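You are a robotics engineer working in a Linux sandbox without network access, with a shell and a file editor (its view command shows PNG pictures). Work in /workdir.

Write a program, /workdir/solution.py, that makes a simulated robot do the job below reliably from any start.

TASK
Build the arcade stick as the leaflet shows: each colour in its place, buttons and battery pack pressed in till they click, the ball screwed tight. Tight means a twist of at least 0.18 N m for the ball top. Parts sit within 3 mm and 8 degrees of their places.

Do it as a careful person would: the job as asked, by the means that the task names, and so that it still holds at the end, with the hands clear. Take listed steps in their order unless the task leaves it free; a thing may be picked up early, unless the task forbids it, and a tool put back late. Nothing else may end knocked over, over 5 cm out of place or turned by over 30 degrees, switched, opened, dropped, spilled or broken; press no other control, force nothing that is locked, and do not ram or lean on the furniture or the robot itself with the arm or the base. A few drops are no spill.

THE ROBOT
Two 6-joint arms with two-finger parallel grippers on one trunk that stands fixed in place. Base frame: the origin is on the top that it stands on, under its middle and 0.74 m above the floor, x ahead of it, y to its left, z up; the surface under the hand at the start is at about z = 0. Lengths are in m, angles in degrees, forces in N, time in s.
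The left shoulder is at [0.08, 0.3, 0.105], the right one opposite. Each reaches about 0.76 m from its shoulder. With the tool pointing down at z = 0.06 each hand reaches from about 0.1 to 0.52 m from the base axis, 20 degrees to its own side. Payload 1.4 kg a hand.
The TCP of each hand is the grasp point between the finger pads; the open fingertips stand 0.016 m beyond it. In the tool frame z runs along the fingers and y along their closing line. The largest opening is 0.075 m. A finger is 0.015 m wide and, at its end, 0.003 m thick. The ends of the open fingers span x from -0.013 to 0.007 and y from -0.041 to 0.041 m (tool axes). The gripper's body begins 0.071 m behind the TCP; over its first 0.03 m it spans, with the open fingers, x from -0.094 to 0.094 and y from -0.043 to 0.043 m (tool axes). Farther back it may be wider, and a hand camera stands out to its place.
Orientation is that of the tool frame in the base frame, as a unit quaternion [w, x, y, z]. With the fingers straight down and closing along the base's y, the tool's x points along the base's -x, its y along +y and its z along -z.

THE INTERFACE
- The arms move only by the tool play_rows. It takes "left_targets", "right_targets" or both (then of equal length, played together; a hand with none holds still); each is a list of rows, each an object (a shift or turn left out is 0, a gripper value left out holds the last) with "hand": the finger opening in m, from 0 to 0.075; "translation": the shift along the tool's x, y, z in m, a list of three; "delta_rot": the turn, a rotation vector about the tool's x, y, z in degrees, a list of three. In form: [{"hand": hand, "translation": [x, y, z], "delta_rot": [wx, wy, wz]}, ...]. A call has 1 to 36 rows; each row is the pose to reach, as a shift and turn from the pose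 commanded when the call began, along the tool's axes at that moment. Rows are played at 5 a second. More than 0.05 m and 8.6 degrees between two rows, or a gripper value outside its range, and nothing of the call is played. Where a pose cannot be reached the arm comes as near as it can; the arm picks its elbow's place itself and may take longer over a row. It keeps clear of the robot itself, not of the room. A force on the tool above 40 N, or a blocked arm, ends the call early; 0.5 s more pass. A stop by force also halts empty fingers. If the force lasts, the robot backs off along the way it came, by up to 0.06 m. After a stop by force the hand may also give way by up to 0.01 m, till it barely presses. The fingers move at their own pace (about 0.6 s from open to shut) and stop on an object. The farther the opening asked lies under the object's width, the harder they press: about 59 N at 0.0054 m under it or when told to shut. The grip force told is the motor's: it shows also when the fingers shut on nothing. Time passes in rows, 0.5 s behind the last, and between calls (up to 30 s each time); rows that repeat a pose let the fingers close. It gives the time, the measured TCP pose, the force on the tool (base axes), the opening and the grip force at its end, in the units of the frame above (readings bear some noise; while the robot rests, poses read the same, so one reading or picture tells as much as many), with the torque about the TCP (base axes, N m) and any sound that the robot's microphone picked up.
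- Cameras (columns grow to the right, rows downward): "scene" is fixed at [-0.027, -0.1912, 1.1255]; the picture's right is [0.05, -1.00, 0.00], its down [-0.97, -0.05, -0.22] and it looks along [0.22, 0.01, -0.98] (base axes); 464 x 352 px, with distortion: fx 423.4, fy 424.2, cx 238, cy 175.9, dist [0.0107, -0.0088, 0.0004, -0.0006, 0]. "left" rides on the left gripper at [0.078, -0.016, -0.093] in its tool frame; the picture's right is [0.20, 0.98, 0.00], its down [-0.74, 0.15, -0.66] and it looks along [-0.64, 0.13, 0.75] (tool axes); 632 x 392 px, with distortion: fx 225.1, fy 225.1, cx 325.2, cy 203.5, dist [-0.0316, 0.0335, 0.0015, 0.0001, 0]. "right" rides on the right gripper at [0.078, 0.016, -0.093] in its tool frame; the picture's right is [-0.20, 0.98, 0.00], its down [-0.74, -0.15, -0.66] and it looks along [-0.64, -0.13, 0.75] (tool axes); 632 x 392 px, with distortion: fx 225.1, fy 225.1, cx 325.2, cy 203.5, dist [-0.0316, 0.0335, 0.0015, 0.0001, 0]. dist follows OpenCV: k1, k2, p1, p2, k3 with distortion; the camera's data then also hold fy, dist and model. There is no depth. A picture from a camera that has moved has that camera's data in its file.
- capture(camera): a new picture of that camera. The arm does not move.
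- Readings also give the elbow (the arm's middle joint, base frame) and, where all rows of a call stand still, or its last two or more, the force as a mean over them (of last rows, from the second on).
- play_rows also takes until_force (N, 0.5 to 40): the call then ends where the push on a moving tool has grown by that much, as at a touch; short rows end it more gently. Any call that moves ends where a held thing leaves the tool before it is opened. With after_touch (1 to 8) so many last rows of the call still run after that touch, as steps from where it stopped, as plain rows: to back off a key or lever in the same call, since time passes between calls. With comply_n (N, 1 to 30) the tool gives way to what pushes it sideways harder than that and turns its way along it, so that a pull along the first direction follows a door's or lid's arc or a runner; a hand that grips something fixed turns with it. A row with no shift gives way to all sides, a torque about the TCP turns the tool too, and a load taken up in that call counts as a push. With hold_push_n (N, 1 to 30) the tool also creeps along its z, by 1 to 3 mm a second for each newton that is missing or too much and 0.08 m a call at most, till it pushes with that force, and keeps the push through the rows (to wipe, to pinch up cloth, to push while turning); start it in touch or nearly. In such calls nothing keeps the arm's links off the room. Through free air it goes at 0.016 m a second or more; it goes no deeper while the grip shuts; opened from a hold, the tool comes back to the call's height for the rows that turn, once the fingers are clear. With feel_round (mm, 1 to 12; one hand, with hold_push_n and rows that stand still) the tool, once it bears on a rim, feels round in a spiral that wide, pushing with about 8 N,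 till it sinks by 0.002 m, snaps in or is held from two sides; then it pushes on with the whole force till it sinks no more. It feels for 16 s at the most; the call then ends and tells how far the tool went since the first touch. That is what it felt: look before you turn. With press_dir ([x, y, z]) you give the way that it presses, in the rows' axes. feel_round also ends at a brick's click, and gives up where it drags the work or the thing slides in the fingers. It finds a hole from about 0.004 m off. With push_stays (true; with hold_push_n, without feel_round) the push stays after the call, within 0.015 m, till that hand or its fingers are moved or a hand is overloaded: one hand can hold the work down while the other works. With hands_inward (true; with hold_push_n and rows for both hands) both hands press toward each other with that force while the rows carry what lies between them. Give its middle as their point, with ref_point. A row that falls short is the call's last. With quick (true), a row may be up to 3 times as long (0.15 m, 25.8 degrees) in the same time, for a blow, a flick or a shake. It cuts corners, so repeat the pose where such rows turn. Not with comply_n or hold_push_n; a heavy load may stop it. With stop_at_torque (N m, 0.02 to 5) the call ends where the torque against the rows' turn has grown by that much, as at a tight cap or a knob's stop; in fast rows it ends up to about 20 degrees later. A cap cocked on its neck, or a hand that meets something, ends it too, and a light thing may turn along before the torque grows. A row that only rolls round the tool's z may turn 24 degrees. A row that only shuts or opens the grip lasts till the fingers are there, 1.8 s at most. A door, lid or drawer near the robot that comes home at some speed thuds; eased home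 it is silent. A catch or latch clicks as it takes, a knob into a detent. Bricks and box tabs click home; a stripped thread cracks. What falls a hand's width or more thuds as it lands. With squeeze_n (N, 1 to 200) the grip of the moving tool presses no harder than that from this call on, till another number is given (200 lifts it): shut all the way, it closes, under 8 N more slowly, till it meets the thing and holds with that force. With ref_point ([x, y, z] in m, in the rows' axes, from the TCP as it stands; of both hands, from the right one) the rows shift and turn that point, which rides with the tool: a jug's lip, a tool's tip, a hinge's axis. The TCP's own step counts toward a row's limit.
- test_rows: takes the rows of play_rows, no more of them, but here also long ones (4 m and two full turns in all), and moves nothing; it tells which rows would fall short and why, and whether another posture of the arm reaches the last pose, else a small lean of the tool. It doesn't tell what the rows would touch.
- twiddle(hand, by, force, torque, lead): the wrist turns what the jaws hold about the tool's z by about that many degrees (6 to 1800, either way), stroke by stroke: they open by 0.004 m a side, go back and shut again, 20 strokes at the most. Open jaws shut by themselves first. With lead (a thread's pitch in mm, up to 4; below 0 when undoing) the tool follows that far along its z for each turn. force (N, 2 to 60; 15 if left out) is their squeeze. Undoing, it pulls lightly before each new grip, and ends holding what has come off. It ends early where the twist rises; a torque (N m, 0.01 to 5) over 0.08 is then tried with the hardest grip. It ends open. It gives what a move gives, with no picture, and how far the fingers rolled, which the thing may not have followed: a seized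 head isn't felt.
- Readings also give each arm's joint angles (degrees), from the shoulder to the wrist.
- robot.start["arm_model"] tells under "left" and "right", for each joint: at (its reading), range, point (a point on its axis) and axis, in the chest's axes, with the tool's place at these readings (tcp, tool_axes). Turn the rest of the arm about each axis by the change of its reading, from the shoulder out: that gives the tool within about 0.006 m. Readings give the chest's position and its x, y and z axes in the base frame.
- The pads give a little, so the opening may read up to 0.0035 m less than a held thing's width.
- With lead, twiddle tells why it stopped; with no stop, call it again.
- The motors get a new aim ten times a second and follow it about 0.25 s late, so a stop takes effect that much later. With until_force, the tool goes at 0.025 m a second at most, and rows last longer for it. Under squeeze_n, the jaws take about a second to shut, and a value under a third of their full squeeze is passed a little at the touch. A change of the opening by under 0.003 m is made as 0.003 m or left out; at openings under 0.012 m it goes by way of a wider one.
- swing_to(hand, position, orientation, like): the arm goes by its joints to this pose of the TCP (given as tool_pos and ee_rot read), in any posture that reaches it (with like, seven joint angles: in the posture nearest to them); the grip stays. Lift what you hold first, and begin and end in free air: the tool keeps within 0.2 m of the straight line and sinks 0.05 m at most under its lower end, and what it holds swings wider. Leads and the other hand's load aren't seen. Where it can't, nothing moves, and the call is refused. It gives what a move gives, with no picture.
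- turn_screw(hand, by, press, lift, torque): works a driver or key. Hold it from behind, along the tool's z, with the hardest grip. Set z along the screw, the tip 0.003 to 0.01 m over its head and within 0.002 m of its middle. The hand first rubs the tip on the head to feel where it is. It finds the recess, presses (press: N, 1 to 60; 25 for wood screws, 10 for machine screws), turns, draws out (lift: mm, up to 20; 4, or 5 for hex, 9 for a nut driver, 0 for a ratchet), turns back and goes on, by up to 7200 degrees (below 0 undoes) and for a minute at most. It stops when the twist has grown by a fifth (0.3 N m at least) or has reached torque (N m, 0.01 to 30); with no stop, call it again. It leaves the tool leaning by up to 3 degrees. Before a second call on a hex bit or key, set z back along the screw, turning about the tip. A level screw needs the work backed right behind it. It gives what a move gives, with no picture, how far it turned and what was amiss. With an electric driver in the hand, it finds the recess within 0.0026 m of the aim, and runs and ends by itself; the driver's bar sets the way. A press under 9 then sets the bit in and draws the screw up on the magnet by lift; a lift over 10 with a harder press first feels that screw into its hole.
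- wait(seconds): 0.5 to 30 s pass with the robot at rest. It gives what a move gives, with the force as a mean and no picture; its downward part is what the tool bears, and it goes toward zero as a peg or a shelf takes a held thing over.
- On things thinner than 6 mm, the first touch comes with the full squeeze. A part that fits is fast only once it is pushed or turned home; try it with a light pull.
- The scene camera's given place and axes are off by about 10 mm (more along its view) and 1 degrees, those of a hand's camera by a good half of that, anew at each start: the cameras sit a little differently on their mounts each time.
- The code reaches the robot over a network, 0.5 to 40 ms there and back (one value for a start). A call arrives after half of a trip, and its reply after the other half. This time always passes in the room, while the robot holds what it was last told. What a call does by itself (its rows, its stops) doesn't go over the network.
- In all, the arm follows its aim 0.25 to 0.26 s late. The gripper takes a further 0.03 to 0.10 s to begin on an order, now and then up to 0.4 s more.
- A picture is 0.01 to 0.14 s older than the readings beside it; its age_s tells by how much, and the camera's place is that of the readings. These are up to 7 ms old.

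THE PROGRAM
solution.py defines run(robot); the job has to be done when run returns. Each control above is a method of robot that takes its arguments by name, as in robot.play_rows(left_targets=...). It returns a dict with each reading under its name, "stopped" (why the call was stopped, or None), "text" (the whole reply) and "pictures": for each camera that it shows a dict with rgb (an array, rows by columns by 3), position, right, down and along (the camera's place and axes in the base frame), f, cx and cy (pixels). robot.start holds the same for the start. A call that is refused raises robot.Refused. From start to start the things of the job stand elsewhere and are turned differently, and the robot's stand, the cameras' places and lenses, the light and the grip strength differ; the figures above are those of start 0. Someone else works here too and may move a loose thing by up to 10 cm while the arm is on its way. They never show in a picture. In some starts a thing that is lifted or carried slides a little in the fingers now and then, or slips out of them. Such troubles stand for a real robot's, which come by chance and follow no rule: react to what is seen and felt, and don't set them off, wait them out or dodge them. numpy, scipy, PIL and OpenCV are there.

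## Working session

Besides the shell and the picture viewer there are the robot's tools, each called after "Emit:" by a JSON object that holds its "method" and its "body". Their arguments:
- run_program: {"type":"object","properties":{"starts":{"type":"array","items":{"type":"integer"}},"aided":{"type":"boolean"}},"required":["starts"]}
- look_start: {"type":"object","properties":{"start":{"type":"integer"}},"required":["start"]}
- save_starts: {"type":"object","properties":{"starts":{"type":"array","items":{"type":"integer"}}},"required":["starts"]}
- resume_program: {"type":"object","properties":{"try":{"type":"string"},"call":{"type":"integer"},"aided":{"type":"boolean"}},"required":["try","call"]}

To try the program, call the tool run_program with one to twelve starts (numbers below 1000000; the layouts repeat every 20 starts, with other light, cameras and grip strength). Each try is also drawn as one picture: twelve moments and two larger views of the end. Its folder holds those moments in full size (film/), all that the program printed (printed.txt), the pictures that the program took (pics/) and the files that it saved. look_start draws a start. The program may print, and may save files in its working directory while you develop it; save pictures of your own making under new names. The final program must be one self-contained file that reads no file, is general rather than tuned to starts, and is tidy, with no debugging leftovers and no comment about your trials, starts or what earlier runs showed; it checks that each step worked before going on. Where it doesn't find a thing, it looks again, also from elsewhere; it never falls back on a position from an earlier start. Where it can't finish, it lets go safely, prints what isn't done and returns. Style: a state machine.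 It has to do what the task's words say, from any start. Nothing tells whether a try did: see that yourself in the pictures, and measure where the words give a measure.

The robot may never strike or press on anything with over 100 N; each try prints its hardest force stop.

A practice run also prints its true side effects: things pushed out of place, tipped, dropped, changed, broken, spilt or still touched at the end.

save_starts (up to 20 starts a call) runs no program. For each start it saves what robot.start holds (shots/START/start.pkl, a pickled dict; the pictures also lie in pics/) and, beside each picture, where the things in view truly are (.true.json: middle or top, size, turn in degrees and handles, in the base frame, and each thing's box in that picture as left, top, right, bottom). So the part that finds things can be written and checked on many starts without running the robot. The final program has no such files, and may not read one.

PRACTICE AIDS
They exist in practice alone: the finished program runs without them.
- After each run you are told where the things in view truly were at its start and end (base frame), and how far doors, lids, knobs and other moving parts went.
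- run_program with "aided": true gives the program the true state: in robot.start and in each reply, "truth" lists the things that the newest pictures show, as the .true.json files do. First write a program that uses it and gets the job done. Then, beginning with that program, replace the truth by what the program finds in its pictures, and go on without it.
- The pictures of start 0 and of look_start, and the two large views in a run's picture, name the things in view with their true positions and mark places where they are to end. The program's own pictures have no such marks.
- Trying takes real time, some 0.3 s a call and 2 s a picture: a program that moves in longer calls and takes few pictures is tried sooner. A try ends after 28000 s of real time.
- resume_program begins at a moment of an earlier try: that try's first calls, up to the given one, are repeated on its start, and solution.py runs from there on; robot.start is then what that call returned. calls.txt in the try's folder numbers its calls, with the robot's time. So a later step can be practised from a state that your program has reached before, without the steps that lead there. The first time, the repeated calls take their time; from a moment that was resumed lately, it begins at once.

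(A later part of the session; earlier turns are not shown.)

```bash
cd /workdir && cat src/s4.py src/s5.py
```

```text
# ---------------------------------------------------------------- the arms

PLAY = np.array([0.18, 0.6, 0.5, 0.48, 0.34, 0.3])   # how far friction makes each joint trail its aim
READY = np.array([0, -10, 108, 80, 90, 0.0])
FOLDED = np.array([0, -45, 108, 77, 90, 0.0])
RAISED = np.array([0, -20, 50, 40, 90, 0.0])
TRAVEL_HEIGHT = 0.145 + FLANGE_TO_TCP[2, 3]          # of the flange: what the hand holds clears the shaft
WIDE_OPEN = 75 * MM


class Interrupted(Exception):
    """The robot ended a move early."""


class Arm:
    """One arm. Its joint readings plus the calibrated offsets give the true pose of the tool."""

    def __init__(self, robot, name):
        self.robot, self.name, self.side = robot, name, SIDES[name]
        self.mount = self.sighted_mount = camera_mount(self.side)
        self.base, self.offsets = np.eye(4), np.zeros(6)
        self.wood = self.lens = None
        self.calibrated = self.heard_snap = False
        self.elbow_room = 0.06      # how far the elbow may swing out sideways
        self.read(robot.start)
        self.aim, self.heading = self.q, np.zeros(6)

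    def read(self, reply):
        pose = shift(*reply[self.name + "_tool_pos"])
        pose[:3, :3] = Rotation.from_quat(np.roll(reply[self.name + "_ee_rot"], -1)).as_matrix()
        self.q, self.opening = inverse(self.side, pose), reply[self.name + "_opening"]
        self.push, self.twist = reply[self.name + "_ft_force"][2], reply[self.name + "_wrist_torque"][2]
        self.heard_snap |= "snap" in reply["text"].partition("heard")[2]
        return reply

    def tool_at(self, q):
        return self.base @ forward(self.side, q + self.offsets)

    def joints_for(self, tool):
        return inverse(self.side, inv(self.base) @ tool) - self.offsets

    def calibrate(self, sightings):
        """Fits the arm's errors to pairs of joint readings and true camera poses; returns the worst miss."""
        def misses(x):
            skew = from_step(np.r_[0, 0, 0, x[9:]]) @ self.sighted_mount
            return np.array([to_step(inv(camera) @ shift(*x[:3]) @ forward(self.side, q + x[3:9]) @ skew) for q, camera in sightings])

        usual = np.array([0.025, 0.025, 0.008, 1.5, 1, 1, 3, 2, 3, 0.5, 0.5, 0.3])
        x = usual * least_squares(lambda z: np.r_[(misses(z * usual) / ([MM] * 3 + [0.25] * 3)).ravel(), z], np.zeros(12), loss="soft_l1", f_scale=2).x
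        worst = np.linalg.norm(misses(x)[:, :3], axis=1).max()
        self.base, self.offsets, self.mount = shift(*x[:3]), x[3:9], from_step(np.r_[0, 0, 0, x[9:]]) @ self.sighted_mount
        return worst

    @property
    def tool(self):
        return self.tool_at(self.q)

    def rows(self, path, **extra):
        back = inv(forward(self.side, self.aim))
        steps = [to_step(back @ forward(self.side, q)) for q in path]
        for before, step in zip(steps, steps[1:]):
            if np.linalg.norm(step[3:] - before[3:]) > 180:
                step[3:] *= 1 - 360 / np.linalg.norm(step[3:])
        return {self.name + "_targets": [dict(translation=step[:3].tolist(), delta_rot=step[3:].tolist(), **extra) for step in steps]}

    def anchor(self):
        """Sets the aim to where the arm is, after a call that has moved the aim by itself."""
        pose = forward(self.side, self.q)
        self.aim, self.heading = self.q, np.zeros(6)
        try:
            self.read(self.robot.swing_to(hand=self.name, position=pose[:3, 3].tolist(), like=np.insert(self.q, 2, 0).tolist(),
                                          orientation=np.roll(Rotation.from_matrix(pose[:3, :3]).as_quat(), 1).tolist()))
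        except self.robot.Refused:
            pass

    def play(self, aims, hand=None, **options):
        """Plays joint aims."""
        spaced = []
        for before, aim in zip([self.aim] + aims, aims):
            step = to_step(inv(forward(self.side, before)) @ forward(self.side, aim))
            count = 1 + int(max(np.linalg.norm(step[:3]) / 0.042, np.linalg.norm(step[3:]) / 7.5))
            spaced += list(np.linspace(before, aim, count + 1)[1:])
        for chunk in np.array_split(np.array(spaced), 1 + (len(spaced) - 1) // 36):
            rows = self.rows(chunk) if hand is None else self.rows(chunk, hand=float(hand))
            reply = self.read(self.robot.play_rows(**rows, **options))
            self.aim = chunk[-1]
            if reply["stopped"] or "short by" in reply["text"]:
                self.anchor()
                raise Interrupted(reply["stopped"] or "a row fell short")

    def follow(self, path, hand=None, **options):
        """Goes through joint readings, each joint's aim leading by what friction holds it back."""
        slack = PLAY * np.where(self.heading == 0, 1, 2.5)
        lead, last, aims = np.clip(self.aim - self.q, -slack, slack), self.q, []
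        for q in path:
            moving = np.abs(q - last) > np.where((q - last) * self.heading > 0, 0.03, 0.09)
            way = np.where(moving, np.sign(q - last), self.heading)
            lead = np.where(moving & ((way != self.heading) | (lead * way < 0.4 * PLAY)), way * PLAY, lead)
            last, self.heading = np.where(moving, q, last), way
            aims.append(np.clip(last + lead, JOINT_LOW, JOINT_HIGH))
        self.play(aims + aims[-1:], hand, **options)

    def line(self, tool, pace=0.012):
        """Joint readings along the straight way to a pose."""
        start = self.tool
        step = to_step(inv(start) @ tool)
        count = 1 + int(max(np.linalg.norm(step[:3]) / pace, np.linalg.norm(step[3:]) / 4))
        return [self.joints_for(start @ from_step(step * (i + 1) / count)) for i in range(count)]

    def glide(self, tool, pace=0.012):
        self.follow(self.line(tool, pace))

    def settle(self, tool, within=0.8 * MM, tries=7):
        """Goes to a pose in free air and corrects what friction leaves."""
        for _ in range(tries):
            error = self.tool[:3, 3] - tool[:3, 3]
            if np.hypot(*error[:2]) < within and abs(error[2]) < 1.3 * within and np.linalg.norm(to_step(inv(tool) @ self.tool)[3:]) < 1.2:
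                return
            self.glide(tool)

    def touch(self, tool, beyond=8 * MM, pace=0.004):
        """Lowers the hand to a pose and aims past it, so that it rests lightly on what it meets."""
        self.glide(shift(z=-beyond) @ tool, pace)
        self.heading = np.zeros(6)

    def feel(self, tool, height, pace=0.004):
        """Lowers the hand till it rests on something, expected with the fingertips at a height; returns their height."""
        for _ in range(3):
            self.touch(with_tips_at(tool, height), pace=pace)
            if tip_height(self.tool) > height - 4 * MM:
                break
            height = tip_height(self.tool)
        return tip_height(self.tool)

    def force(self, motion):
        """Moves the aim of a hand that bears on something, by a motion in the base frame."""
        self.heading = np.zeros(6)
        start = self.tool_at(self.aim)
        step = to_step(inv(start) @ motion @ start)
        self.play([self.joints_for(start @ from_step(step * share)) for share in (0.33, 0.67, 1, 1)])

    def rub(self, radius, bearing):
        """Takes the aim of a hand that rests on something to and fro, in three directions from a bearing."""
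        middle = self.tool_at(self.aim)
        points = [turn("z", bearing + angle) @ shift(radius * share) for angle in (0, 60, 120) for share in (0.5, 1, 1, 0.5, 0, -0.5, -1, -1, -0.5, 0)]
        self.play([self.joints_for(shift(*point[:3, 3]) @ middle) for point in points] + [self.aim] * 2)

    def relax(self):
        """Takes the push off the hand without moving it."""
        self.heading = np.zeros(6)
        self.play([self.q] * 2)

    def rise(self, height):
        """Lifts the hand straight up, leaning it where the wrist's range ends."""
        start = self.tool
        self.follow([self.eased(shift(z=z) @ start) for z in np.linspace(0, height, 2 + int(height / 0.012))[1:]])

    def eased(self, tool):
        return self.eased_at(stance_of(self.side, inv(self.base) @ tool))

    def eased_at(self, stance):
        """Joint readings for a stance, the hand pitched forward as far as the wrist's range demands."""
        for pitch in range(40):
            q = joints_at(self.side, stance - [0, 0, 0, pitch, 0, 0]) - self.offsets
            if q[3] < JOINT_HIGH[3] - 2 and q[2] > JOINT_LOW[2] + 8:
                break
        return q

    def grip(self, opening, **options):
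        self.play([self.aim] * 2, opening, **options)

    def way_to(self, q, via=None):
        """Joint readings for a trip: up, across round the arm's own foot and the mast, and down."""
        first, last = (stance_of(self.side, forward(self.side, end + self.offsets)) for end in (self.q, q))
        tops = [np.r_[end[:2], max(end[2], TRAVEL_HEIGHT - self.base[2, 3]), end[3:]] for end in (first, last)]
        if via is not None:
            tops[1:1] = [np.r_[via, top[2:]] for top in tops]
        stops, path = [first] + tops + [last], []
        for a, b in zip(stops, stops[1:]):
            length = max(np.linalg.norm(b[:3] - a[:3]) / 0.026, np.abs(b[3:] - a[3:]).max() / 5)
            for share in (1 - np.cos(np.linspace(0, np.pi, 3 + int(length))[1:])) / 2 if length > 0.05 else ():
                stance = a + share * (b - a)
                for centre, berth in ((foot(self.side)[:2, 3], 0.2), (np.zeros(2), 0.17)):
                    ends = [min(berth, np.linalg.norm(end[:2] - centre)) for end in (a, b)]
                    away = stance[:2] - centre
                    stance[:2] = centre + away * max(1, (ends[0] + share * (ends[1] - ends[0])) / np.linalg.norm(away))
                path.append(self.eased_at(stance))
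        return path + [q]

    def allows(self, q):
        """Whether joint readings are in range, keep the elbow from swinging out sideways and the arm off the mast."""
        _, elbow, _, flange, _ = links(self.side, q)
        start = foot(self.side)[:2, 3]
        way = flange[:2, 3] - start
        mast = np.linalg.norm(start + way * np.clip(-(start @ way) / (way @ way), 0, 1))
        return joint_room(q) > 0 and mast > 0.075 and (q[0] < 0 or self.side * (start[1] - elbow[1, 3]) < self.elbow_room)

    def passes(self, path, strict=True):
        """Whether the robot finds a path in reach and clear of itself."""
        if strict and not all(self.allows(q) for q in path):
            return False
        path = path[::-1][::1 + len(path) // 30][::-1]
        try:
            return "fall short" not in self.robot.test_rows(**self.rows(path))["text"]
        except self.robot.Refused:
            return False

    def body(self):
        """Convex pieces round the links and the gripper."""
        frames = self.base @ np.array(links(self.side, self.q + self.offsets))
        cube = np.array(list(itertools.product((-0.045, 0.045), repeat=3)))
        joints = [foot(self.side) @ shift(z=-0.06)] + list(frames[:-1])
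        pieces = [np.vstack([carry(a, cube), carry(b, cube)]) for a, b in zip(joints, joints[1:])]
        return pieces + [carry(frames[-1], piece) for piece in fingers(self.opening) + [PALM, CAMERA]]

    def fold(self, q):
        if np.abs(self.q - q).max() > 3:
            self.follow(list(np.linspace(self.q, q, 9)[1:]))

    def underside(self, q, opening):
        """Points on the lower faces of the hand and of the wrist's motor at joint readings."""
        _, _, wrist, _, tool = links(self.side, q + self.offsets)
        return np.vstack([carry(self.base @ tool, hand_points(round(opening, 3))), carry(self.base @ wrist, WRIST_MOTOR)])

    def find_camera(self):
        """Finds where the camera sits on the hand from the look of the fingers; returns whether they were made out."""
        views = []
        for opening in (75, 55, 35, 15):
            self.grip(opening * MM)
            views.append((self.look(), self.opening))
        fit = fit_mount(self.side, views)
        self.mount = self.sighted_mount = inv(fit.pose)
        self.lens = views[-1][0]
        hand = self.lens.covered([carry(fit.pose, piece) for piece in fingers(self.opening) + [PALM]])
        self.lens.hidden = cv2.dilate(np.pad(hand[1:-1, 1:-1], 1, constant_values=1), disc(20))
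        return fit.share > 0.7

    def look(self):
        view = View(self.robot.capture(camera=self.name)["pictures"][self.name], self.wood)
        view.pose = self.tool @ self.mount
        view.hidden = view.covered([carry(inv(self.mount), piece) for piece in fingers(self.opening) + [PALM]], 2)
        return view


# ---------------------------------------------------------------- the room

class Room:
    """A map of the table: for each cell, a height above which it has been seen to be free."""
    CELL, CORNER, SHAPE, TALL = 0.005, np.array([-0.2, -0.95]), (190, 380), 0.4

    def __init__(self):
        self.cells = np.moveaxis(np.indices(self.SHAPE), 0, 2) * self.CELL + self.CORNER
        self.heights = np.full(self.SHAPE, self.TALL, np.float32)

    def level(self, height):
        return np.dstack([self.cells, np.full(self.SHAPE, height)]).astype(np.float32)

    def carve(self, view, free, farthest, lowest=0.0):
        """Lowers the map to the rays of the pixels that are marked as free."""
        free = cv2.erode(free.astype(np.uint8), disc(1))
        for height in np.arange(lowest, 0.17, 0.02):
            points = carry(inv(view.pose).astype(np.float32), self.level(height))
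            near = (points[..., 2] > 0.03) & (np.linalg.norm(points, axis=2) < farthest) & (self.heights > height)
            self.heights[near] = np.where(sample(free, view.pixels(points[near]), 0), height, self.heights[near])

    def breadth(self, side):
        """How far the bare table has been seen to reach to a side."""
        return np.percentile(-side * self.cells[self.heights == 0][:, 1], 99.5)

    def tops(self):
        """The heights, with what stands free far ahead taken to lean back, as the leaflet does."""
        tall = cv2.morphologyEx((self.heights > 0.17).astype(np.uint8), cv2.MORPH_CLOSE, disc(2))
        table = self.heights == 0
        between = np.maximum.accumulate(table, 1) & np.maximum.accumulate(table[:, ::-1], 1)[:, ::-1]
        leaning = (tall > 0) & between & (self.cells[..., 0] > 0.3)
        slope = np.minimum(0.02 + 2 * self.CELL * np.cumsum(leaning, 0), 0.28)
        return np.where(leaning, slope, self.heights).astype(np.float32)

    def stamp(self, heights, corners, height):
        """Sets the cells under a convex thing to its height."""
        hull = cv2.convexHull(((corners[:, :2] - self.CORNER) / self.CELL)[:, ::-1].astype(np.float32))
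        cv2.fillConvexPoly(heights, np.round(hull * 16).astype(np.int32), float(height), shift=4)

    def at(self, heights, points):
        return sample(heights, ((points[..., :2] - self.CORNER) / self.CELL)[..., ::-1], self.TALL)


def find_case(view, room):
    """Rough pose of the case in the scene camera's view: a dark panel with wood round it."""
    dark = (view.rgb[..., 1] < 0.75) & (view.rgb[..., 2] > 1.3 * view.rgb[..., 1])
    evidence = np.where(view.colours["wood"], -1, np.where(dark, 1, -0.5)) * (view.hidden == 0)
    plan = sample(evidence.astype(np.float32), view.project(room.level(PANEL_HEIGHT)), 0)
    offsets = (np.moveaxis(np.indices((81, 81)), 0, 2) - 40) * room.CELL
    best = (-np.inf, None)
    for yaw in range(-180, 0, 3):
        beyond = (np.abs(offsets @ turn("z", yaw)[:2, :2]) - PANEL[:, :2].max(0)).max(2)
        score = cv2.filter2D(plan, -1, (beyond < 0).astype(np.float32) - ((beyond >= 0) & (beyond < 0.025)))
        score[(room.cells[..., 0] < 0.12) | (room.cells[..., 0] > 0.5)] = -np.inf
        cell = np.unravel_index(score.argmax(), score.shape)
        if score[cell] > best[0]:
            best = score[cell], shift(*room.cells[cell], PANEL_HEIGHT) @ turn("z", yaw)
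    return best[1]


class Clearance:
    """Tells how badly points of an arm crowd what stands on the table."""
    RINGS = ((-9, 3000), (-5, 1500), (-2, 1000), (1, 1000), (2, 200), (4, 30), (7, 4))   # cells of margin and their weight

    def __init__(self, room, heights):
        self.room, self.heights = room, heights
        self.maps = [((cv2.dilate if cells > 0 else cv2.erode)(heights, disc(abs(cells))), weight) for cells, weight in self.RINGS]

    def free(self, points, radius):
        """Whether the table is bare within a radius of each point."""
        return self.room.at(cv2.dilate(self.heights, disc(round(radius / Room.CELL))), points) < 0.002

    def cost(self, points):
        """A cost for each set of points; above 1 they come within a centimetre of something."""
        points = np.asarray(points)
        total = np.zeros(len(points))
        for heights, weight in self.maps:
            tops = self.room.at(heights, points)
            depths = np.where(tops > 0.002, np.clip(tops + 0.004 - points[..., 2], 0, 0.012), 0)
            total += weight * (depths.max(1) + 0.1 * depths.sum(1))
        return total
```

```bash
cd /workdir && cat src/s6.py src/s7.py
```

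```text
class Bench:
    """The arms and what is known of the table."""

    def __init__(self, robot):
        self.robot = robot
        self.arms = [Arm(robot, name) for name in SIDES]
        self.parts = [Part(*step) for step in LEAFLET]
        self.room = Room()
        self.case = None
        self.things = []      # sightings of loose parts
        self.spots = self.room.level(0.015)[::4, ::4].reshape(-1, 3).astype(float)
        self.interest = np.zeros(len(self.spots))
        self.busy = None      # the arm that isn't parked

    def overview(self, picture=None):
        """Finds the case and the bare table in a picture of the scene camera; returns how far the case has moved."""
        if picture is None:
            self.park()
            for arm in self.arms:
                arm.fold(FOLDED)
        view = View(picture or self.robot.capture(camera="scene")["pictures"]["scene"])
        view.hidden = view.covered([carry(inv(view.pose), piece) for arm in self.arms for piece in arm.body()], 2)
        self.room.carve(view, view.table(), 2)
        rough = find_case(view, self.room)
        fit = fit_outline([(view, case_model(self.parts))], inv(view.pose) @ rough, [0.02, 0.02, 1e-4, 0.01, 0.01, 4], (8, 5, 3, 2))
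        before, self.case = self.case, level(view.pose @ fit.pose, PANEL_HEIGHT)
        print("overview", mm(self.case[:2, 3]), round(yaw_of(self.case), 1), fit.hits, round(fit.share, 2))  #D
        return np.inf if before is None else np.abs(carry(before, PANEL) - carry(self.case, PANEL)).max()

    def clearance(self, but=None, shaft=True):
        heights = self.room.tops()
        self.room.stamp(heights, carry(self.case, CASE_BODY), PANEL_HEIGHT)
        standing = [(thing.kind, thing.pose) for thing in self.things if thing is not but]
        standing += [(part.kind, self.case @ part.home) for part in self.parts if part.placed and (shaft or part.kind in HOLES)]
        for kind, pose in standing:
            self.room.stamp(heights, carry(pose, np.vstack(kind.pieces)), pose[2, 3] + kind.height)
        if shaft:
            self.room.stamp(heights, carry(self.case, SHAFT_BODY), PANEL_HEIGHT + SHAFT_LENGTH)
        return Clearance(self.room, heights)

    def park(self):
        if self.busy:
            self.travel(self.busy, READY)
            self.busy.fold(FOLDED)
            self.busy = None

    def call_up(self, arm):
        """Gets an arm ready, the other one raised out of its way."""
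        self.park()
        self.arms[arm is self.arms[0]].fold(RAISED)
        arm.fold(READY)
        self.busy = arm

    def travel(self, arm, q, hand=None):
        """Takes an arm to joint readings by the clearest of a few ways, the other arm parked."""
        if self.busy is not arm:
            self.call_up(arm)
        clearance, opening = self.clearance(), max(arm.opening, hand or 0)
        azimuths = arm.side * np.array([arm.q[0], q[0], (arm.q[0] + q[0]) / 2, 0])
        vias = [None] + [(foot(arm.side) @ turn("z", azimuth) @ shift(0.26))[:2, 3] for azimuth in azimuths]
        ways = [arm.way_to(q, via=via) for via in vias]
        costs = [clearance.cost([arm.underside(step, opening) for step in way]).max() + 0.1 * len(way) for way in ways]
        for index in np.argsort(costs):
            if arm.passes(ways[index]):
                return arm.follow(ways[index], hand)
        raise Interrupted("no clear way")

    def vantages(self, arm):
        """Joint readings from which a hand's camera can look over the table."""
        stances = [np.r_[(foot(arm.side) @ turn("z", azimuth) @ shift(out))[:2, 3], TRAVEL_HEIGHT, 180, 0, roll]
                   for azimuth in range(-90, 76, 15) for out in (0.2, 0.28, 0.36, 0.42) for roll in range(-105, 106, 35)]
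        joints = [arm.eased_at(stance) for stance in stances]
        joints = np.array([q for q in joints if arm.allows(q) and arm.tool_at(q)[0, 3] > 0.08])
        return joints[self.clearance().cost([arm.underside(q, arm.opening) for q in joints]) < 0.1]

    def in_sight(self, arm, q, points):
        """How well the hand's camera would see each point from joint readings, from 0 to 1."""
        camera = arm.tool_at(q) @ arm.mount
        local = carry(inv(camera), points)
        seen = sample(arm.lens.hidden, arm.lens.pixels(local), 1) == 0
        return (seen & ~self.behind_case(camera, points)) * np.clip((0.42 - np.linalg.norm(local, axis=1)) / 0.15, 0, 1)

    def on_case(self, points, margin=0.0):
        return (np.abs(carry(inv(self.case), points)[:, :2]) < PANEL[:, :2].max(0) + margin).all(1)

    def behind_case(self, camera, points, margin=0.0):
        share = (PANEL_HEIGHT - points[:, 2:]) / (camera[2, 3] - points[:, 2:])
        return (share[:, 0] > 0.01) & self.on_case(points + share * (camera[:3, 3] - points), margin)

    def landmarks(self):
        """Points on the panel's rim and at its holes."""
        return carry(self.case, np.vstack([loop(PANEL, 0.02, DARK)[:, 0]] + [[np.r_[part.home[:2, 3], 0]] * 3 for part in self.parts]))

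    def visit(self, arm, vantages, gains):
        """Looks from the best of some vantages that the arm can get to."""
        for index in np.argsort(gains)[::-1][:6]:
            try:
                self.travel(arm, vantages[index], 15 * MM)
                return arm.look()
            except Interrupted:
                continue
        return None

    def calibrate(self, arm):
        """Learns an arm's errors from views of the case; returns the views, or none if they disagree."""
        views, sightings = [], []
        while len(views) < 8 and len(sightings) < 4:
            vantages, landmarks = self.vantages(arm), self.landmarks()
            novelty = [np.prod([min(1, 0.2 + np.abs(q - used) @ [1, 1, 0, 0, 0, 0.6] / 70) for used, _ in views]) for q in vantages]
            view = self.visit(arm, vantages, np.array([self.in_sight(arm, q, landmarks).sum() for q in vantages]) * novelty)
            if view is None:
                break
            views.append((arm.q, view))
            fit = fit_case(view, self.parts, self.case, wide=True)
            if fit.beats(0.67):
                sightings.append((arm.q, self.case @ inv(fit.pose)))
                worst = arm.calibrate(sightings)
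        arm.calibrated = len(sightings) > 1 and worst < 5 * MM
        if not arm.calibrated:
            return []
        arm.wood = np.median([view.wood for _, view in views], axis=0)
        for q, view in views:
            view.pose = arm.tool_at(q) @ arm.mount
        return views

    def take_in(self, arm, q, view):
        """Brings the list of loose parts and the map up to date with a hand's view."""
        camera = inv(view.pose)
        self.things = [thing for thing in self.things if not is_gone(view, thing)]
        wanted = {(part.kind, part.colour) for part in self.parts if not part.placed}
        view.case = view.covered([carry(camera @ self.case, CASE_BODY)], 3) > 0
        for rivals in detect(view, wanted):
            same = [thing for thing in self.things if is_same(thing, rivals[0], view)]
            if same:
                same[0].add(rivals)
            else:
                self.things.append(Thing(rivals))
        known = view.covered([carry(camera @ thing.pose, piece) for thing in self.things for piece in thing.kind.pieces], 7)
        self.room.carve(view, view.table() | ((known > 0) & (view.hidden == 0)), 0.5)
        self.interest *= 1 - 0.7 * self.in_sight(arm, q, self.spots)

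    def wonder(self, near=None):
        """Marks where loose parts may lie: round a place, or anywhere within reach."""
        reach = np.min([np.linalg.norm(self.spots[:, :2] - foot(side)[:2, 3], axis=1) for side in SIDES.values()], axis=0)
        possible = (reach > 0.05) & (reach < 0.55) & (self.spots[:, 0] > 0) & ~self.on_case(self.spots)
        centre, spread = (self.case, 0.45) if near is None else (near, 0.12)
        distance = np.linalg.norm(self.spots[:, :2] - centre[:2, 3], axis=1)
        self.interest = possible * (0.03 + 1 / (1 + (distance / spread) ** 6))

    @property
    def workers(self):
        return [arm for arm in self.arms if arm.calibrated]

    def explore(self):
        """Takes the view that shows most of what is of interest; returns whether there was one."""
        offers = []
        for arm in self.workers:
            vantages = self.vantages(arm)
            gains = np.array([self.in_sight(arm, q, self.spots) @ self.interest for q in vantages])
            offers.append((gains.max(initial=0) * (1.5 if arm is self.busy else 1), arm, vantages, gains))
        _, arm, vantages, gains = max(offers, key=lambda offer: offer[0])
        view = self.visit(arm, vantages, gains)
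        if view is not None:
            self.take_in(arm, arm.q, view)
        return view is not None

    def find(self, part, likeness=0.999):
        """The thing that is most like a part, or None."""
        return max((thing for thing in self.things if thing.likeness(part) >= likeness),
                   key=lambda thing: (thing.likeness(part), thing.worth), default=None)

    def locate(self, view, part, place, span):
        """Pose of a loose part near a place in a hand's view, or None."""
        if self.behind_case(view.pose, place[None, :3, 3], part.kind.radius)[0]:
            view.hidden |= view.covered([carry(inv(view.pose) @ self.case, CASE_BODY)], 3)
        return locate(view, part.kind, part.colour, place, span)

    def sight_case(self, view):
        """Corrects the pose of the case by a hand's view; returns whether it was made out."""
        for wide in (False, True):
            fit = fit_case(view, self.parts, self.case, wide)
            print("   case", mm(to_step(inv(self.case) @ view.pose @ fit.pose)), fit.hits, round(fit.share, 2))  #D
            if fit.beats(0.6 if wide else 0.54):
                self.case = view.pose @ fit.pose
                return True
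        return False


# ---------------------------------------------------------------- planning

TILTS = (0, 10, -10, 20, -20, 30, -30)
HOVER = 0.055        # of the fingertips above the table, for a look at a part
BERTH = 14 * MM      # by which the fingers open wider than a part to take it
RELEASE = 8 * MM     # and to let it go
CROWDED = 120        # a cost at which the hand would meet something


@dataclass
class Stance:
    """A way to hold a part that stands at a place; the lower the cost, the better."""
    cost: float
    arm: Arm
    place: np.ndarray
    grasp: np.ndarray
    poses: list          # of the tool, highest first
    checked: bool = None


class Planner:
    """Chooses the arm and the way of holding a part."""

    def __init__(self, bench, part, thing=None):
        self.bench, self.part, self.kind = bench, part, part.kind
        self.table, self.panel = bench.clearance(but=thing), bench.clearance(shaft=part.kind in HOLES)

    def stances(self, arm, places, grasp, heights, opening, clearance, drawback):
        """The stances, best first, with the fingertips going between two heights."""
        found = []
        for place in places:
            poses = [with_tips_at(place @ grasp, height) for height in heights]
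            joints = [arm.joints_for(pose) for pose in poses]
            room = min(joint_room(q) for q in joints)
            if room > 2 and all(arm.allows(q) for q in joints):
                cost = clearance.cost([arm.underside(q, opening) for q in joints]).max() + max(0, 8 - room) + abs(joints[-1][5]) / 100
                cost += 5 * max(0, 0.17 - apart(forward(arm.side, joints[-1]), foot(arm.side))) * abs(abs(joints[-1][5]) - 35)
                cost += sum(8 * np.exp(-(np.linalg.norm(to_step(inv(pose) @ poses[-1])[3:]) / 20) ** 2)
                            for pose in self.part.shunned if apart(pose, poses[-1]) < 0.04)
                found.append(Stance(cost + drawback(joints[-1], place), arm, place, grasp, poses))
        return sorted(found, key=lambda stance: stance.cost)

    def on_table(self, arm, places, grasp):
        def hidden(q, place):
            return 10 * self.bench.behind_case(arm.tool_at(q) @ arm.mount, place[None, :3, 3] + [0, 0, self.kind.waist / 2], 0.01)[0]

        return self.stances(arm, places, grasp, (HOVER, 0), self.kind.width + BERTH, self.table, hidden)

    def on_panel(self, arm, grasp):
        part, kind, case, landmarks = self.part, self.kind, self.bench.case, self.bench.landmarks()

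        def blind(q, _):
            return 12 * max(0, 0.5 - self.bench.in_sight(arm, q, landmarks).mean())

        entry = (case @ part.entry)[2, 3] + kind.tips
        heights = entry + 0.012, max(entry - STAGES[kind][-1] * MM, PANEL_HEIGHT + 0.005)
        return self.stances(arm, kind.turned(level(case @ part.home, 0)), grasp, heights, kind.width + RELEASE, self.panel, blind)

    def first_in_reach(self, stances):
        """The best of the stances that the robot finds clear of itself, if possible with some room round it."""
        open_ones = [stance for stance in stances[:14] if stance.cost < CROWDED]
        for stance in open_ones:
            if stance.checked is None:
                stance.checked = self.in_reach(stance, 8 * MM)
            if stance.checked:
                return stance
        return next((stance for stance in open_ones[:8] if self.in_reach(stance, 3 * MM)), None)

    def in_reach(self, stance, margin):
        arm, (highest, lowest) = stance.arm, stance.poses
        if arm is not self.bench.busy:
            self.bench.call_up(arm)
        corners = [shift(x, y) @ pose for pose in (highest, shift(z=-0.008 - margin) @ lowest)
                   for x, y in margin * np.array([(1, 0), (0, 1), (-1, 0), (0, -1)])]
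        joints = [np.clip(arm.joints_for(pose), JOINT_LOW + 0.1, JOINT_HIGH - 0.1) for pose in corners]
        return arm.passes([READY, READY + [joints[0][0], 0, 0, 0, 0, joints[0][5]]] + joints, strict=False)

    def usable(self, *choices):
        return all(self.first_in_reach(stances) for stances in choices)

    def pick(self, place):
        """The best stance for taking the part up, and whether it can be taken home in that grasp."""
        bench, kind = self.bench, self.kind
        offers, takes = [], []
        for tilt in TILTS:
            for arm in bench.workers:
                picks = self.on_table(arm, kind.turned(level(place, 0)), kind.grasp(tilt))
                fits = self.on_panel(arm, kind.grasp(tilt)) if picks and (kind is not BALL or tilt == 0) else []
                extra = abs(tilt) * (0.6 if kind is COVER else 0.3) + (arm is not bench.busy)
                if picks:
                    takes.append((picks[0].cost + extra, picks))
                if fits:
                    offers.append((picks[0].cost + fits[0].cost + extra, picks, fits))
            if tilt == 0 and any(cost < 6 and self.usable(picks, fits) for cost, picks, fits in offers):
                break
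        best_take = min((cost for cost, _ in takes), default=0)
        for _, picks, fits in sorted(offers, key=lambda offer: offer[0]):
            if picks[0].cost < best_take + 25 and self.usable(picks, fits):
                return self.first_in_reach(picks), True
        for _, picks in sorted(takes, key=lambda take: take[0]):
            pick = self.first_in_reach(picks)
            if pick and self.rest(pick.arm, pick.grasp):
                return pick, False
        return None, False

    def fit(self, arm, grasp):
        """The best stance for putting the part in its place."""
        return self.first_in_reach(self.on_panel(arm, grasp))

    def rest(self, giver, grasp):
        """A stance for setting the part down on free table, from where an arm can take it home."""
        bench, kind = self.bench, self.kind
        spots = bench.spots[self.table.free(bench.spots, kind.radius + 0.02) & (bench.spots[:, 0] > 0.08)]
        offers = []
        for taker in bench.workers:
            tilt = next((tilt for tilt in (TILTS[:5] if kind is not BALL else (0,)) if self.on_panel(taker, kind.grasp(tilt))), None)
            if tilt is None:
                continue
            reaches = [np.linalg.norm(spots[:, :2] - foot(arm.side)[:2, 3], axis=1) for arm in (giver, taker)]
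            awkward = np.maximum(np.abs(reaches[0] - 0.31), np.abs(reaches[1] - 0.3))
            for spot in spots[np.argsort(awkward)[:36:2]]:
                places = [shift(*spot[:2]) @ turn("z", yaw) for yaw in range(0, 360, 20)]
                for drop in self.on_table(giver, places, grasp)[:3 if kind is PACK else 1]:
                    picks = self.on_table(taker, kind.turned(drop.place) if kind is PACK else places, kind.grasp(tilt))
                    if picks:
                        offers.append((drop.cost + picks[0].cost + abs(tilt) + (taker is not giver), drop))
        return self.first_in_reach([drop for _, drop in sorted(offers, key=lambda offer: offer[0])])
```

```bash
cd /workdir && cat src/s8.py src/dev.py
```

```text
# ---------------------------------------------------------------- the job

CARRYING_GRIP = 20     # N
HARDEST_PRESS = 32     # N
TIGHT = 0.38           # N m as read, which includes the wrist's friction
THREAD_PITCH = 1 * MM
MOST_FAILURES = 12     # with one part


class Job:
    """The state machine: each state is a method that returns the next one, or None at the end."""

    def __init__(self, robot):
        self.robot, self.bench = robot, Bench(robot)
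        self.part, self.thing = self.bench.parts[0], None
        self.pick, self.direct = None, False   # the stance for taking the part up, and whether it goes home in that grasp
        self.place = None      # of the part on the table, or where it was last known to be
        self.target = None     # its pose in the case's frame when it is home
        self.goal = None       # the pose of the tool that is being worked at
        self.held = None       # the part's pose in the tool frame while a hand has it
        self.gripped = 0.0     # the opening of that hand
        self.misses = 0        # failures since it was taken up
        self.stroke = []       # the ball's yaws through which the wrist can turn it, clockwise
        self.turned = self.start_height = 0.0

    def run(self):
        state, stops = self.prepare, 0
        while state and stops < 60:
            print(state.__name__.upper(), self.part.name if state.__name__ == "think" else "", self.robot.n)  #D
            try:
                state = state()
            except (Interrupted, self.robot.Refused) as trouble:
                state, stops = self.failed(self.recover, trouble), stops + 1
        missing = [part.name for part in self.bench.parts if not part.done]
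        print("Not done: " + ", ".join(missing) if missing else "The arcade stick is built.")

    @property
    def arm(self):
        return self.pick.arm

    def failed(self, then, why):
        """Counts a setback against the present part and names the state to go on with."""
        print(f"{self.part.name}: {why}")
        print("!! FAILED", why)  #D
        self.part.failures += 1
        self.misses += 1
        if self.goal is not None:
            self.part.shunned.append(self.goal)
        return then if self.part.failures <= MOST_FAILURES else self.give_up

    # Getting to know the table

    def prepare(self):
        bench = self.bench
        bench.overview(self.robot.start["pictures"]["scene"])
        for arm in bench.arms:
            arm.follow(arm.way_to(READY))
            arm.fold(FOLDED)
            arm.find_camera()
        bench.overview()
        for arm in bench.arms:
            arm.elbow_room = max(arm.elbow_room, bench.room.breadth(arm.side) - 0.3 - 0.075)
        print("elbow room", [arm.elbow_room for arm in bench.arms])  #D
        bench.wonder()
        return self.calibrate

    def calibrate(self):
        """Ties each arm to the case, which must not have moved meanwhile."""
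        bench = self.bench
        for arm in bench.arms:
            for _ in range(3):
                views, case = bench.calibrate(arm), bench.case
                if bench.overview() < 6 * MM:
                    bench.case = case
                    break
            print("cal", arm.name, len(views), mm(arm.base[:3, 3]), arm.offsets)  #D
            for q, view in views:
                bench.take_in(arm, q, view)
        return self.survey if bench.workers else self.failed(self.calibrate, "the case is not made out")

    def survey(self):
        bench = self.bench
        for _ in range(4):
            if all(bench.find(part) for part in bench.parts) or not bench.explore():
                break
        return self.choose

    # Taking a part up

    def choose(self):
        """Takes the next step of the leaflet; what goes on the shaft needs what lies under it."""
        for part in self.bench.parts if self.bench.workers else ():
            if not part.done and part.failures <= MOST_FAILURES:
                self.part, self.place = part, self.place if part is self.part else None
                return self.think
            if not part.done and part.kind not in HOLES:
                break
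        return self.finish

    def think(self):
        self.thing, self.goal = self.bench.find(self.part, 0.8), None
        if self.thing is None:
            return self.search
        self.place = self.thing.pose
        self.pick, self.direct = Planner(self.bench, self.part, self.thing).pick(self.place)
        if self.pick is None:
            self.bench.wonder(self.place)
            self.bench.explore()
            self.thing.doubt(self.part)
            return self.failed(self.think, "no way to take it")
        print("  plan", self.pick.arm.name, self.direct, "tilt %.0f cost %.1f yaw %.0f" % (180 - tilt_of(self.pick.grasp), self.pick.cost, yaw_of(self.pick.place)), mm(self.place[:2, 3]))  #D
        return self.approach

    def search(self):
        """Looks round where the part last was, then everywhere."""
        for near, views in ((self.place, 4), (None, 10)):
            self.bench.wonder(near)
            for _ in range(views):
                self.bench.explore()
                if self.bench.find(self.part):
                    return self.think
        self.bench.overview()
        self.part.failures += 4
        return self.failed(self.search, "not found")

    def forget(self):
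        self.bench.things = [thing for thing in self.bench.things if thing is not self.thing]

    def approach(self):
        """Hovers over the part and makes sure that it is there, with room for the fingers."""
        bench, pick, kind = self.bench, self.pick, self.part.kind
        self.goal = pick.poses[0]
        bench.travel(pick.arm, pick.arm.joints_for(self.goal), kind.width + BERTH)
        view = self.arm.look()
        bench.take_in(self.arm, self.arm.q, view)
        if self.thing not in bench.things or self.thing.likeness(self.part) < 1:
            self.thing.doubt(self.part)
            return self.failed(self.think, "not where it was")
        place = bench.locate(view, self.part, pick.place, 14 * MM)
        if place is None:
            self.forget()
            return self.failed(self.think, "not made out")
        self.place = self.thing.pose = place
        lowest = self.arm.joints_for(with_tips_at(place @ pick.grasp, 0))
        if bench.clearance(but=self.thing).cost([self.arm.underside(lowest, self.arm.opening)])[0] > pick.cost + 40:
            return self.failed(self.think, "something is in the way")
        return self.straddle

    def straddle(self):
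        """Lowers the open fingers round the part till they touch the table, which tells its height."""
        bench, arm, grasp, kind = self.bench, self.arm, self.pick.grasp, self.part.kind
        arm.glide(with_tips_at(self.place @ grasp, kind.height + 8 * MM))
        view = arm.look()
        place = bench.locate(view, self.part, self.place, 6 * MM)
        if place is None:
            self.thing.doubt(self.part)
            return self.failed(self.retreat, "gone from under the hand")
        arm.settle(with_tips_at(place @ grasp, kind.height + 8 * MM), 1.8 * MM)
        table = arm.feel(place @ grasp, 0.0)
        print("   table %.1f push %.1f" % (table / MM, arm.push))  #D
        if table > 12 * MM:
            self.thing.doubt(self.part)
            return self.failed(self.retreat, "the fingers met something")
        to_eye = view.pose[:3, 3] - place[:3, 3] - [0, 0, kind.height / 2]
        self.place = shift(*to_eye * table / to_eye[2]) @ place
        return self.take

    def take(self):
        bench, arm, grasp = self.bench, self.arm, self.pick.grasp
        arm.settle(self.place @ grasp, 1.2 * MM)
        place = bench.locate(arm.look(), self.part, self.place, 4 * MM)
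        if place is None:
            return self.failed(self.retreat, "gone from between the fingers")
        arm.settle(place @ grasp, 2.5 * MM)
        miss = to_step(grasp @ inv(arm.tool) @ place)
        print("   take", mm(miss))  #D
        if not self.close_on(inv(grasp) @ from_step(miss * [1, 0, 1, 0, 1, 0])):
            self.thing.doubt(self.part)
            return self.failed(self.retreat, "not the width of the part")
        self.forget()
        arm.rise(HOVER - self.part.kind.tips)
        return self.bring if self.direct else self.set_down

    def close_on(self, held):
        """Grips the part, expected at a pose in the tool frame; returns whether the opening bears that out."""
        arm, width = self.arm, self.part.kind.width
        arm.grip(0, squeeze_n=CARRYING_GRIP)
        print("   opening %.1f" % (arm.opening / MM))  #D
        if -4 * MM < arm.opening - width < 1.5 * MM:
            self.held, self.gripped, self.misses, arm.heard_snap = held, arm.opening, 0, False
        else:
            arm.grip(width + BERTH)
        return self.held is not None

    def has_hold(self):
        return abs(self.arm.opening - self.gripped) < 2 * MM

    def retreat(self):
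        self.arm.rise(max(HOVER - tip_height(self.arm.tool), 0.01))
        return self.think

    def lost(self):
        arm = self.arm
        self.held, self.place, self.goal = None, arm.tool, None
        arm.rise(max(0.11 - tip_height(arm.tool), 0.005))
        arm.look()  #D
        return self.failed(self.search, "dropped")

    def set_down(self):
        """Stands the part on the table, to be taken up anew."""
        bench, arm, kind = self.bench, self.arm, self.part.kind
        if not self.has_hold():
            return self.lost
        rest = Planner(bench, self.part).rest(arm, inv(self.held))
        self.goal = rest.poses[0] if rest else self.pick.poses[0]
        bench.travel(arm, arm.joints_for(self.goal))
        if not self.has_hold():
            return self.lost
        arm.glide(with_tips_at(self.goal, kind.tips + 0.012))
        arm.feel(self.goal, kind.tips, pace=0.002)
        arm.relax()
        arm.grip(kind.width + BERTH)
        self.place, self.held, self.goal = level(arm.tool @ self.held, 0), None, None
        bench.things.append(Thing([Sighting(kind, self.part.colour, self.place, 0.5, (arm.tool @ arm.mount)[:3, 3])]))
        arm.rise(max(HOVER - tip_height(arm.tool), 0.01))
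        return self.failed(self.think, "set down for a new grasp")

    # Putting it in its place

    def over_home(self, height):
        """Pose of the tool with the part's underside at a height above its hole or the shaft."""
        part = self.part
        return self.bench.case @ shift(z=(part.entry - part.home)[2, 3] + height) @ self.target @ inv(self.held)

    def look_at_work(self):
        """Corrects the poses of the part in the hand and of the case; returns whether the case was made out."""
        arm, kind = self.arm, self.part.kind
        view = arm.look()
        if self.held is not None:
            fit = fit_held(view, kind, inv(arm.mount) @ self.held)
            print("   held", mm(to_step(inv(self.held) @ arm.mount @ fit.pose)), fit.hits, round(fit.share, 2))  #D
            if fit.beats(0.35):
                self.held = self.held @ from_step(to_step(inv(self.held) @ arm.mount @ fit.pose) * [1, 0, 1, 0, 1, 0])
            view.hidden |= view.covered([carry(inv(arm.mount) @ self.held, piece) for piece in kind.pieces], 4)
        return self.bench.sight_case(view)

    def bring(self):
        """Takes the part over its place, high enough to clear the shaft, and finds the case from there."""
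        bench, arm, part = self.bench, self.arm, self.part
        if not self.has_hold():
            return self.lost
        stance = Planner(bench, part).fit(arm, inv(self.held)) if self.misses < 4 else None
        if stance is None:
            return self.set_down
        self.goal, self.target = stance.poses[0], part.home @ turn("z", yaw_of(stance.place) - yaw_of(bench.case))
        bench.travel(arm, arm.eased(self.over_home(SHAFT_LENGTH + 0.012 - part.entry[2, 3])))
        if not self.has_hold():
            return self.lost
        before = bench.case
        if not self.look_at_work():
            bench.overview()
            return self.failed(self.bring, "the case has moved")
        return self.align if apart(before, bench.case) < 0.015 else self.failed(self.bring, "the case has shifted")

    def align(self):
        """Holds the part just over its place; after a miss, a little to either side of it."""
        arm = self.arm
        arm.glide(self.over_home(9 * MM))
        if not self.has_hold():
            return self.lost
        if not self.look_at_work():
            return self.failed(self.bring, "the case is not made out")
        self.held = self.held @ shift((0, 0, 2 * MM, -2 * MM)[self.misses % 4])
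        arm.settle(self.over_home(5 * MM))
        print("   align", mm(to_step(inv(self.over_home(5 * MM)) @ arm.tool)), self.robot.n)  #D
        return self.insert if self.has_hold() else self.lost

    def insert(self):
        """Lowers the part gently, stage by stage; on the shaft's shoulder it is rubbed to and fro till it passes."""
        arm, kind = self.arm, self.part.kind
        for stage, depth in enumerate(STAGES[kind]):
            goal = self.over_home(-depth * MM)
            arm.glide(goal, pace=0.002)
            for radius, bearing in ((6, 0), (7, 30), (8, 15), (8, 45)) if stage and kind not in HOLES else ():
                if tip_height(arm.tool) - tip_height(goal) < 3.5 * MM:
                    break
                print("   insert gap %.1f push %.1f" % ((tip_height(arm.tool) - tip_height(goal)) / MM, arm.push), mm(to_step(inv(goal) @ arm.tool)))  #D
                arm.rub(radius * MM, bearing)
            gap = tip_height(arm.tool) - tip_height(goal)
            print("   insert gap %.1f push %.1f" % (gap / MM, arm.push), mm(to_step(inv(goal) @ arm.tool)))  #D
            if not self.has_hold():
                return self.lost
            if gap > 3.5 * MM:
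                if stage == 0 and gap > (depth + 2) * MM:
                    self.held = self.held @ shift(z=depth * MM - gap)
                arm.relax()
                arm.rise(tip_height(self.over_home(9 * MM)) - tip_height(arm.tool))
                return self.failed(self.align if self.misses < 3 else self.set_down, "it does not go in")
        self.part.placed = True
        return self.start_thread if kind is BALL else self.let_go

    def let_go(self):
        arm, part = self.arm, self.part
        arm.grip(part.kind.width + RELEASE)
        self.held, self.goal = None, arm.tool
        top = (self.bench.case @ part.home)[2, 3] + part.kind.height
        arm.rise(max(top, 0 if part.kind in HOLES else PANEL_HEIGHT + SHAFT_LENGTH) + 0.016 - tip_height(arm.tool))
        if part.kind in HOLES:
            return self.press
        part.done = part.failures <= MOST_FAILURES
        arm.look()  #D
        return self.choose

    def press(self):
        """Presses on the part's top with the shut fingertips till it clicks."""
        arm, part = self.arm, self.part
        self.look_at_work()
        top = self.bench.case @ self.target @ shift(z=part.kind.height)
        tool = shift(*top[:3, 3] - self.goal[:3, 3]) @ self.goal @ shift(z=-TIP)
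        tool = with_tips_at(tool, top[2, 3])
        arm.grip(0)
        arm.settle(shift(z=10 * MM) @ tool, 1.5 * MM)
        arm.touch(tool, 6 * MM, pace=0.003)
        for _ in range(10):
            gap = tip_height(arm.tool) - top[2, 3]
            print("   press gap %.1f push %.1f" % (gap / MM, arm.push), mm(to_step(inv(tool) @ arm.tool)))  #D
            if arm.heard_snap or arm.push > HARDEST_PRESS or not -5 * MM < gap < 6 * MM:
                break
            arm.force(shift(z=-6 * MM))
        arm.relax()
        arm.rise(0.018)
        part.done = arm.heard_snap
        return self.choose if part.done else self.failed(self.press if gap < 4 * MM else self.take_out, "no click")

    def take_out(self):
        """Takes a part that sits askew out of its hole again."""
        arm, kind = self.arm, self.part.kind
        arm.grip(kind.width + RELEASE)
        arm.settle(with_tips_at(self.goal, tip_height(arm.tool)), 1.5 * MM)
        arm.glide(self.goal, pace=0.004)
        if not self.close_on(inv(self.pick.grasp)):
            return self.failed(self.give_up, "stuck askew")
        self.part.placed = False
        arm.rise(0.03)
        self.look_at_work()
        return self.set_down

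    # Screwing the ball on

    def on_shaft(self, yaw, press=0.0):
        """Joint readings with the ball at a yaw, as far down the thread as it has been turned."""
        tool = level(self.bench.case @ self.part.home, 0)
        tool = tool @ turn("z", yaw - yaw_of(tool)) @ inv(self.held)
        return self.arm.joints_for(with_tips_at(tool, self.start_height - THREAD_PITCH * self.turned / 360 - press))

    def ball_yaw(self):
        middle = (self.stroke[0] + self.stroke[-1]) / 2
        return middle + wrap(yaw_of(self.arm.tool @ self.held) - middle)

    def start_thread(self):
        """Rests the ball on the thread and works out how far the wrist can turn it either way."""
        arm, clearance = self.arm, self.bench.clearance(shaft=False)
        self.start_height = arm.feel(self.over_home(0), tip_height(arm.tool), pace=0.002)
        self.turned, yaw, ends = 0.0, yaw_of(arm.tool @ self.held), []
        print("   thread %.1f" % ((self.start_height - tip_height(self.over_home(0))) / MM))  #D
        for way in (6, -6):
            yaws = list(itertools.takewhile(
                lambda to: joint_room(q := self.on_shaft(to)) > 4 and arm.allows(q) and clearance.cost([arm.underside(q, 0.045)])[0] < 20,
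                yaw + way * np.arange(1, 45)))
            while yaws and not arm.passes([self.on_shaft(to, 8 * MM) for to in yaws]):
                yaws = yaws[:-2]
            ends.append(yaws)
        self.stroke = ends[0][::-1] + [yaw] + ends[1]
        print("   stroke", len(self.stroke) * 6)  #D
        return self.screw if len(self.stroke) > 4 else self.failed(self.give_up, "no room to turn it")

    def screw(self):
        """Turns the ball through one stroke of the wrist, unless the twist rises."""
        arm, before = self.arm, self.ball_yaw()
        arm.grip(0, squeeze_n=200)
        try:
            arm.follow([self.on_shaft(yaw, 5 * MM) for yaw in self.stroke if yaw < before - 2] or [arm.q], stop_at_torque=0.2)
            following = self.regrip
        except Interrupted:
            following = self.tighten
        self.turned += before - self.ball_yaw()
        print("   turned %.0f twist %.2f z %.1f" % (self.turned, arm.twist, tip_height(arm.tool) / MM), tr(self.robot, "ball top", "arcade stick case"))  #D
        return following if self.turned < 10 * 360 else self.failed(self.give_up, "it does not get tight")

    def regrip(self):
        """Opens the fingers and winds the wrist back."""
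        arm, now = self.arm, self.ball_yaw()
        arm.relax()
        arm.grip(BALL.width + BERTH)
        arm.follow([self.on_shaft(yaw) for yaw in self.stroke[::-1] if yaw > now] or [arm.q])
        arm.settle(arm.tool_at(self.on_shaft(self.stroke[0])), 1.2 * MM)
        return self.screw

    def tighten(self):
        """Twists in small steps, bearing down to keep the case still, till the mean of the last readings says tight."""
        arm, axis, before = self.arm, level(self.bench.case @ self.part.home, 0), self.ball_yaw()
        arm.force(shift(z=-8 * MM))
        twists = []
        while self.ball_yaw() > self.stroke[-1] + 3 and len(twists) < 20:
            arm.force(axis @ turn("z", -3) @ inv(axis))
            twists.append(arm.twist)
            if len(twists) >= 5 and not TIGHT / 3 < np.mean(twists[-5:]) < TIGHT:
                break
        print("   tighten %.1f" % (before - self.ball_yaw()), twists, tr(self.robot, "ball top", "arcade stick case"))  #D
        self.turned += before - self.ball_yaw()
        arm.relax()
        if len(twists) >= 5 and np.mean(twists[-5:]) >= TIGHT:
            return self.let_go
        return self.regrip if len(twists) < 5 or max(twists) > TIGHT / 2 else self.screw

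    # Trouble and the end

    def recover(self):
        """Backs out of a move that was stopped."""
        arm, part = self.bench.busy, self.part
        if not self.bench.workers:
            return self.calibrate
        if part.placed and not part.done:
            return self.let_go if part.kind is not BALL or self.held is None else self.regrip if self.stroke else self.start_thread
        if self.held is not None and not self.has_hold():
            return self.lost
        if arm:
            arm.rise(max(0.11 - tip_height(arm.tool), 0.005))
        return self.choose if self.held is None else self.bring if self.direct else self.set_down

    def give_up(self):
        """Leaves the part, standing on the table if it is still in the hand."""
        self.part.failures += MOST_FAILURES
        if self.held is None:
            return self.choose
        return self.let_go if self.part.placed else self.set_down

    def finish(self):
        self.bench.park()


def run(robot):
    Job(robot).run()

def mm(x): return np.asarray(x)*([1e3,1e3,1e3,1,1,1] if len(x)==6 else 1e3)
# ================= development harness
import pickle, sys, time, traceback
np.set_printoptions(suppress=True, linewidth=220, precision=2)
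LOG=[]
class Proxy:
    def __init__(s,r): s._r=r; s.start=r.start; s.Refused=r.Refused; s.truth=r.start.get('truth'); s.last=r.start; s.n=0; s.npic=0; s.alltruth={}; s.note_truth(r.start)
    def note_truth(s,r):
        for t in r.get('truth') or []: s.alltruth.setdefault(t['name'],[]); s.alltruth[t['name']]=[x for x in s.alltruth[t['name']] if t['name']=='small black button' and np.hypot(x['centre'][0]-t['centre'][0],x['centre'][1]-t['centre'][1])>.01]+[t]
    def __getattr__(s,k):
        f=getattr(s._r,k)
        def call(**kw):
            r=f(**kw); s.n+=1
            e={a:b for a,b in r.items() if a!='pictures'}
            if r.get('pictures'):
                e['pictures']={c:{a:b for a,b in p.items() if a!='rgb'} for c,p in r['pictures'].items()}
                if k=='capture': s.npic+=1; s.note_truth(r); s.truth=r.get('truth')
            if 'time_s' in r and 'left_opening' in r: s.last=r
            extra=[l for l in r.get('text','').split('\n') if not l.startswith(('left_','right_','chest','time_s')) and 'joints allow' not in l and 'every row is in reach' not in l]
            if extra and k not in('capture','test_rows'): print('   [%d %s]'%(s.n,k),' / '.join(extra)[:420])
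            LOG.append(dict(call=k,kw={a:b for a,b in kw.items() if not a.endswith('_targets')},r=e,n=s.n)); return r
        return call
_look=Arm.look
def look(self):
    v=_look(self); v.index=self.robot.npic
    LOG.append(dict(call='look',h=self.name,q=self.q.copy(),aim=self.aim.copy(),opening=self.opening,pose=v.pose.copy(),mount=self.mount.copy(),wood=v.wood,index=v.index,truth=self.robot.truth,who=sys._getframe(1).f_code.co_name,n=self.robot.n)); return v
Arm.look=look
_follow=Arm.follow
def follow(self,path,hand=None,**kw):
    q0,a0=self.q.copy(),self.aim.copy()
    try: return _follow(self,path,hand,**kw)
    finally: LOG.append(dict(call='follow',h=self.name,q0=q0,a0=a0,goal=path[-1],q=self.q.copy(),aim=self.aim.copy(),rows=len(path),who=sys._getframe(2).f_code.co_name,n=self.robot.n))
Arm.follow=follow
def mm_(x): return np.asarray(x)*([1e3,1e3,1e3,1,1,1] if len(x)==6 else 1e3)
def tr(robot,*names): return [(t['name'][:5],t['centre'],t['yaw'],t['tilt']) for t in robot.last.get('truth') or [] if t['name'] in names]
_run=globals().get('experiment') or run
def run(robot):
    so=sys.stdout; sys.stdout=open('out.txt','w',buffering=1); t=time.time(); p=Proxy(robot); LOG.append(dict(call='start',truth=p.truth))
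    try: _run(p)
    except Exception: traceback.print_exc(file=sys.stdout)
    finally:
        print('END calls',p.n,'pics',p.npic,'real',round(time.time()-t),'sim',p.last['time_s']); sys.stdout.close(); sys.stdout=so; pickle.dump(LOG,open('log.pkl','wb'))
        print(''.join(open('out.txt').readlines()[-2:])[-200:])
```

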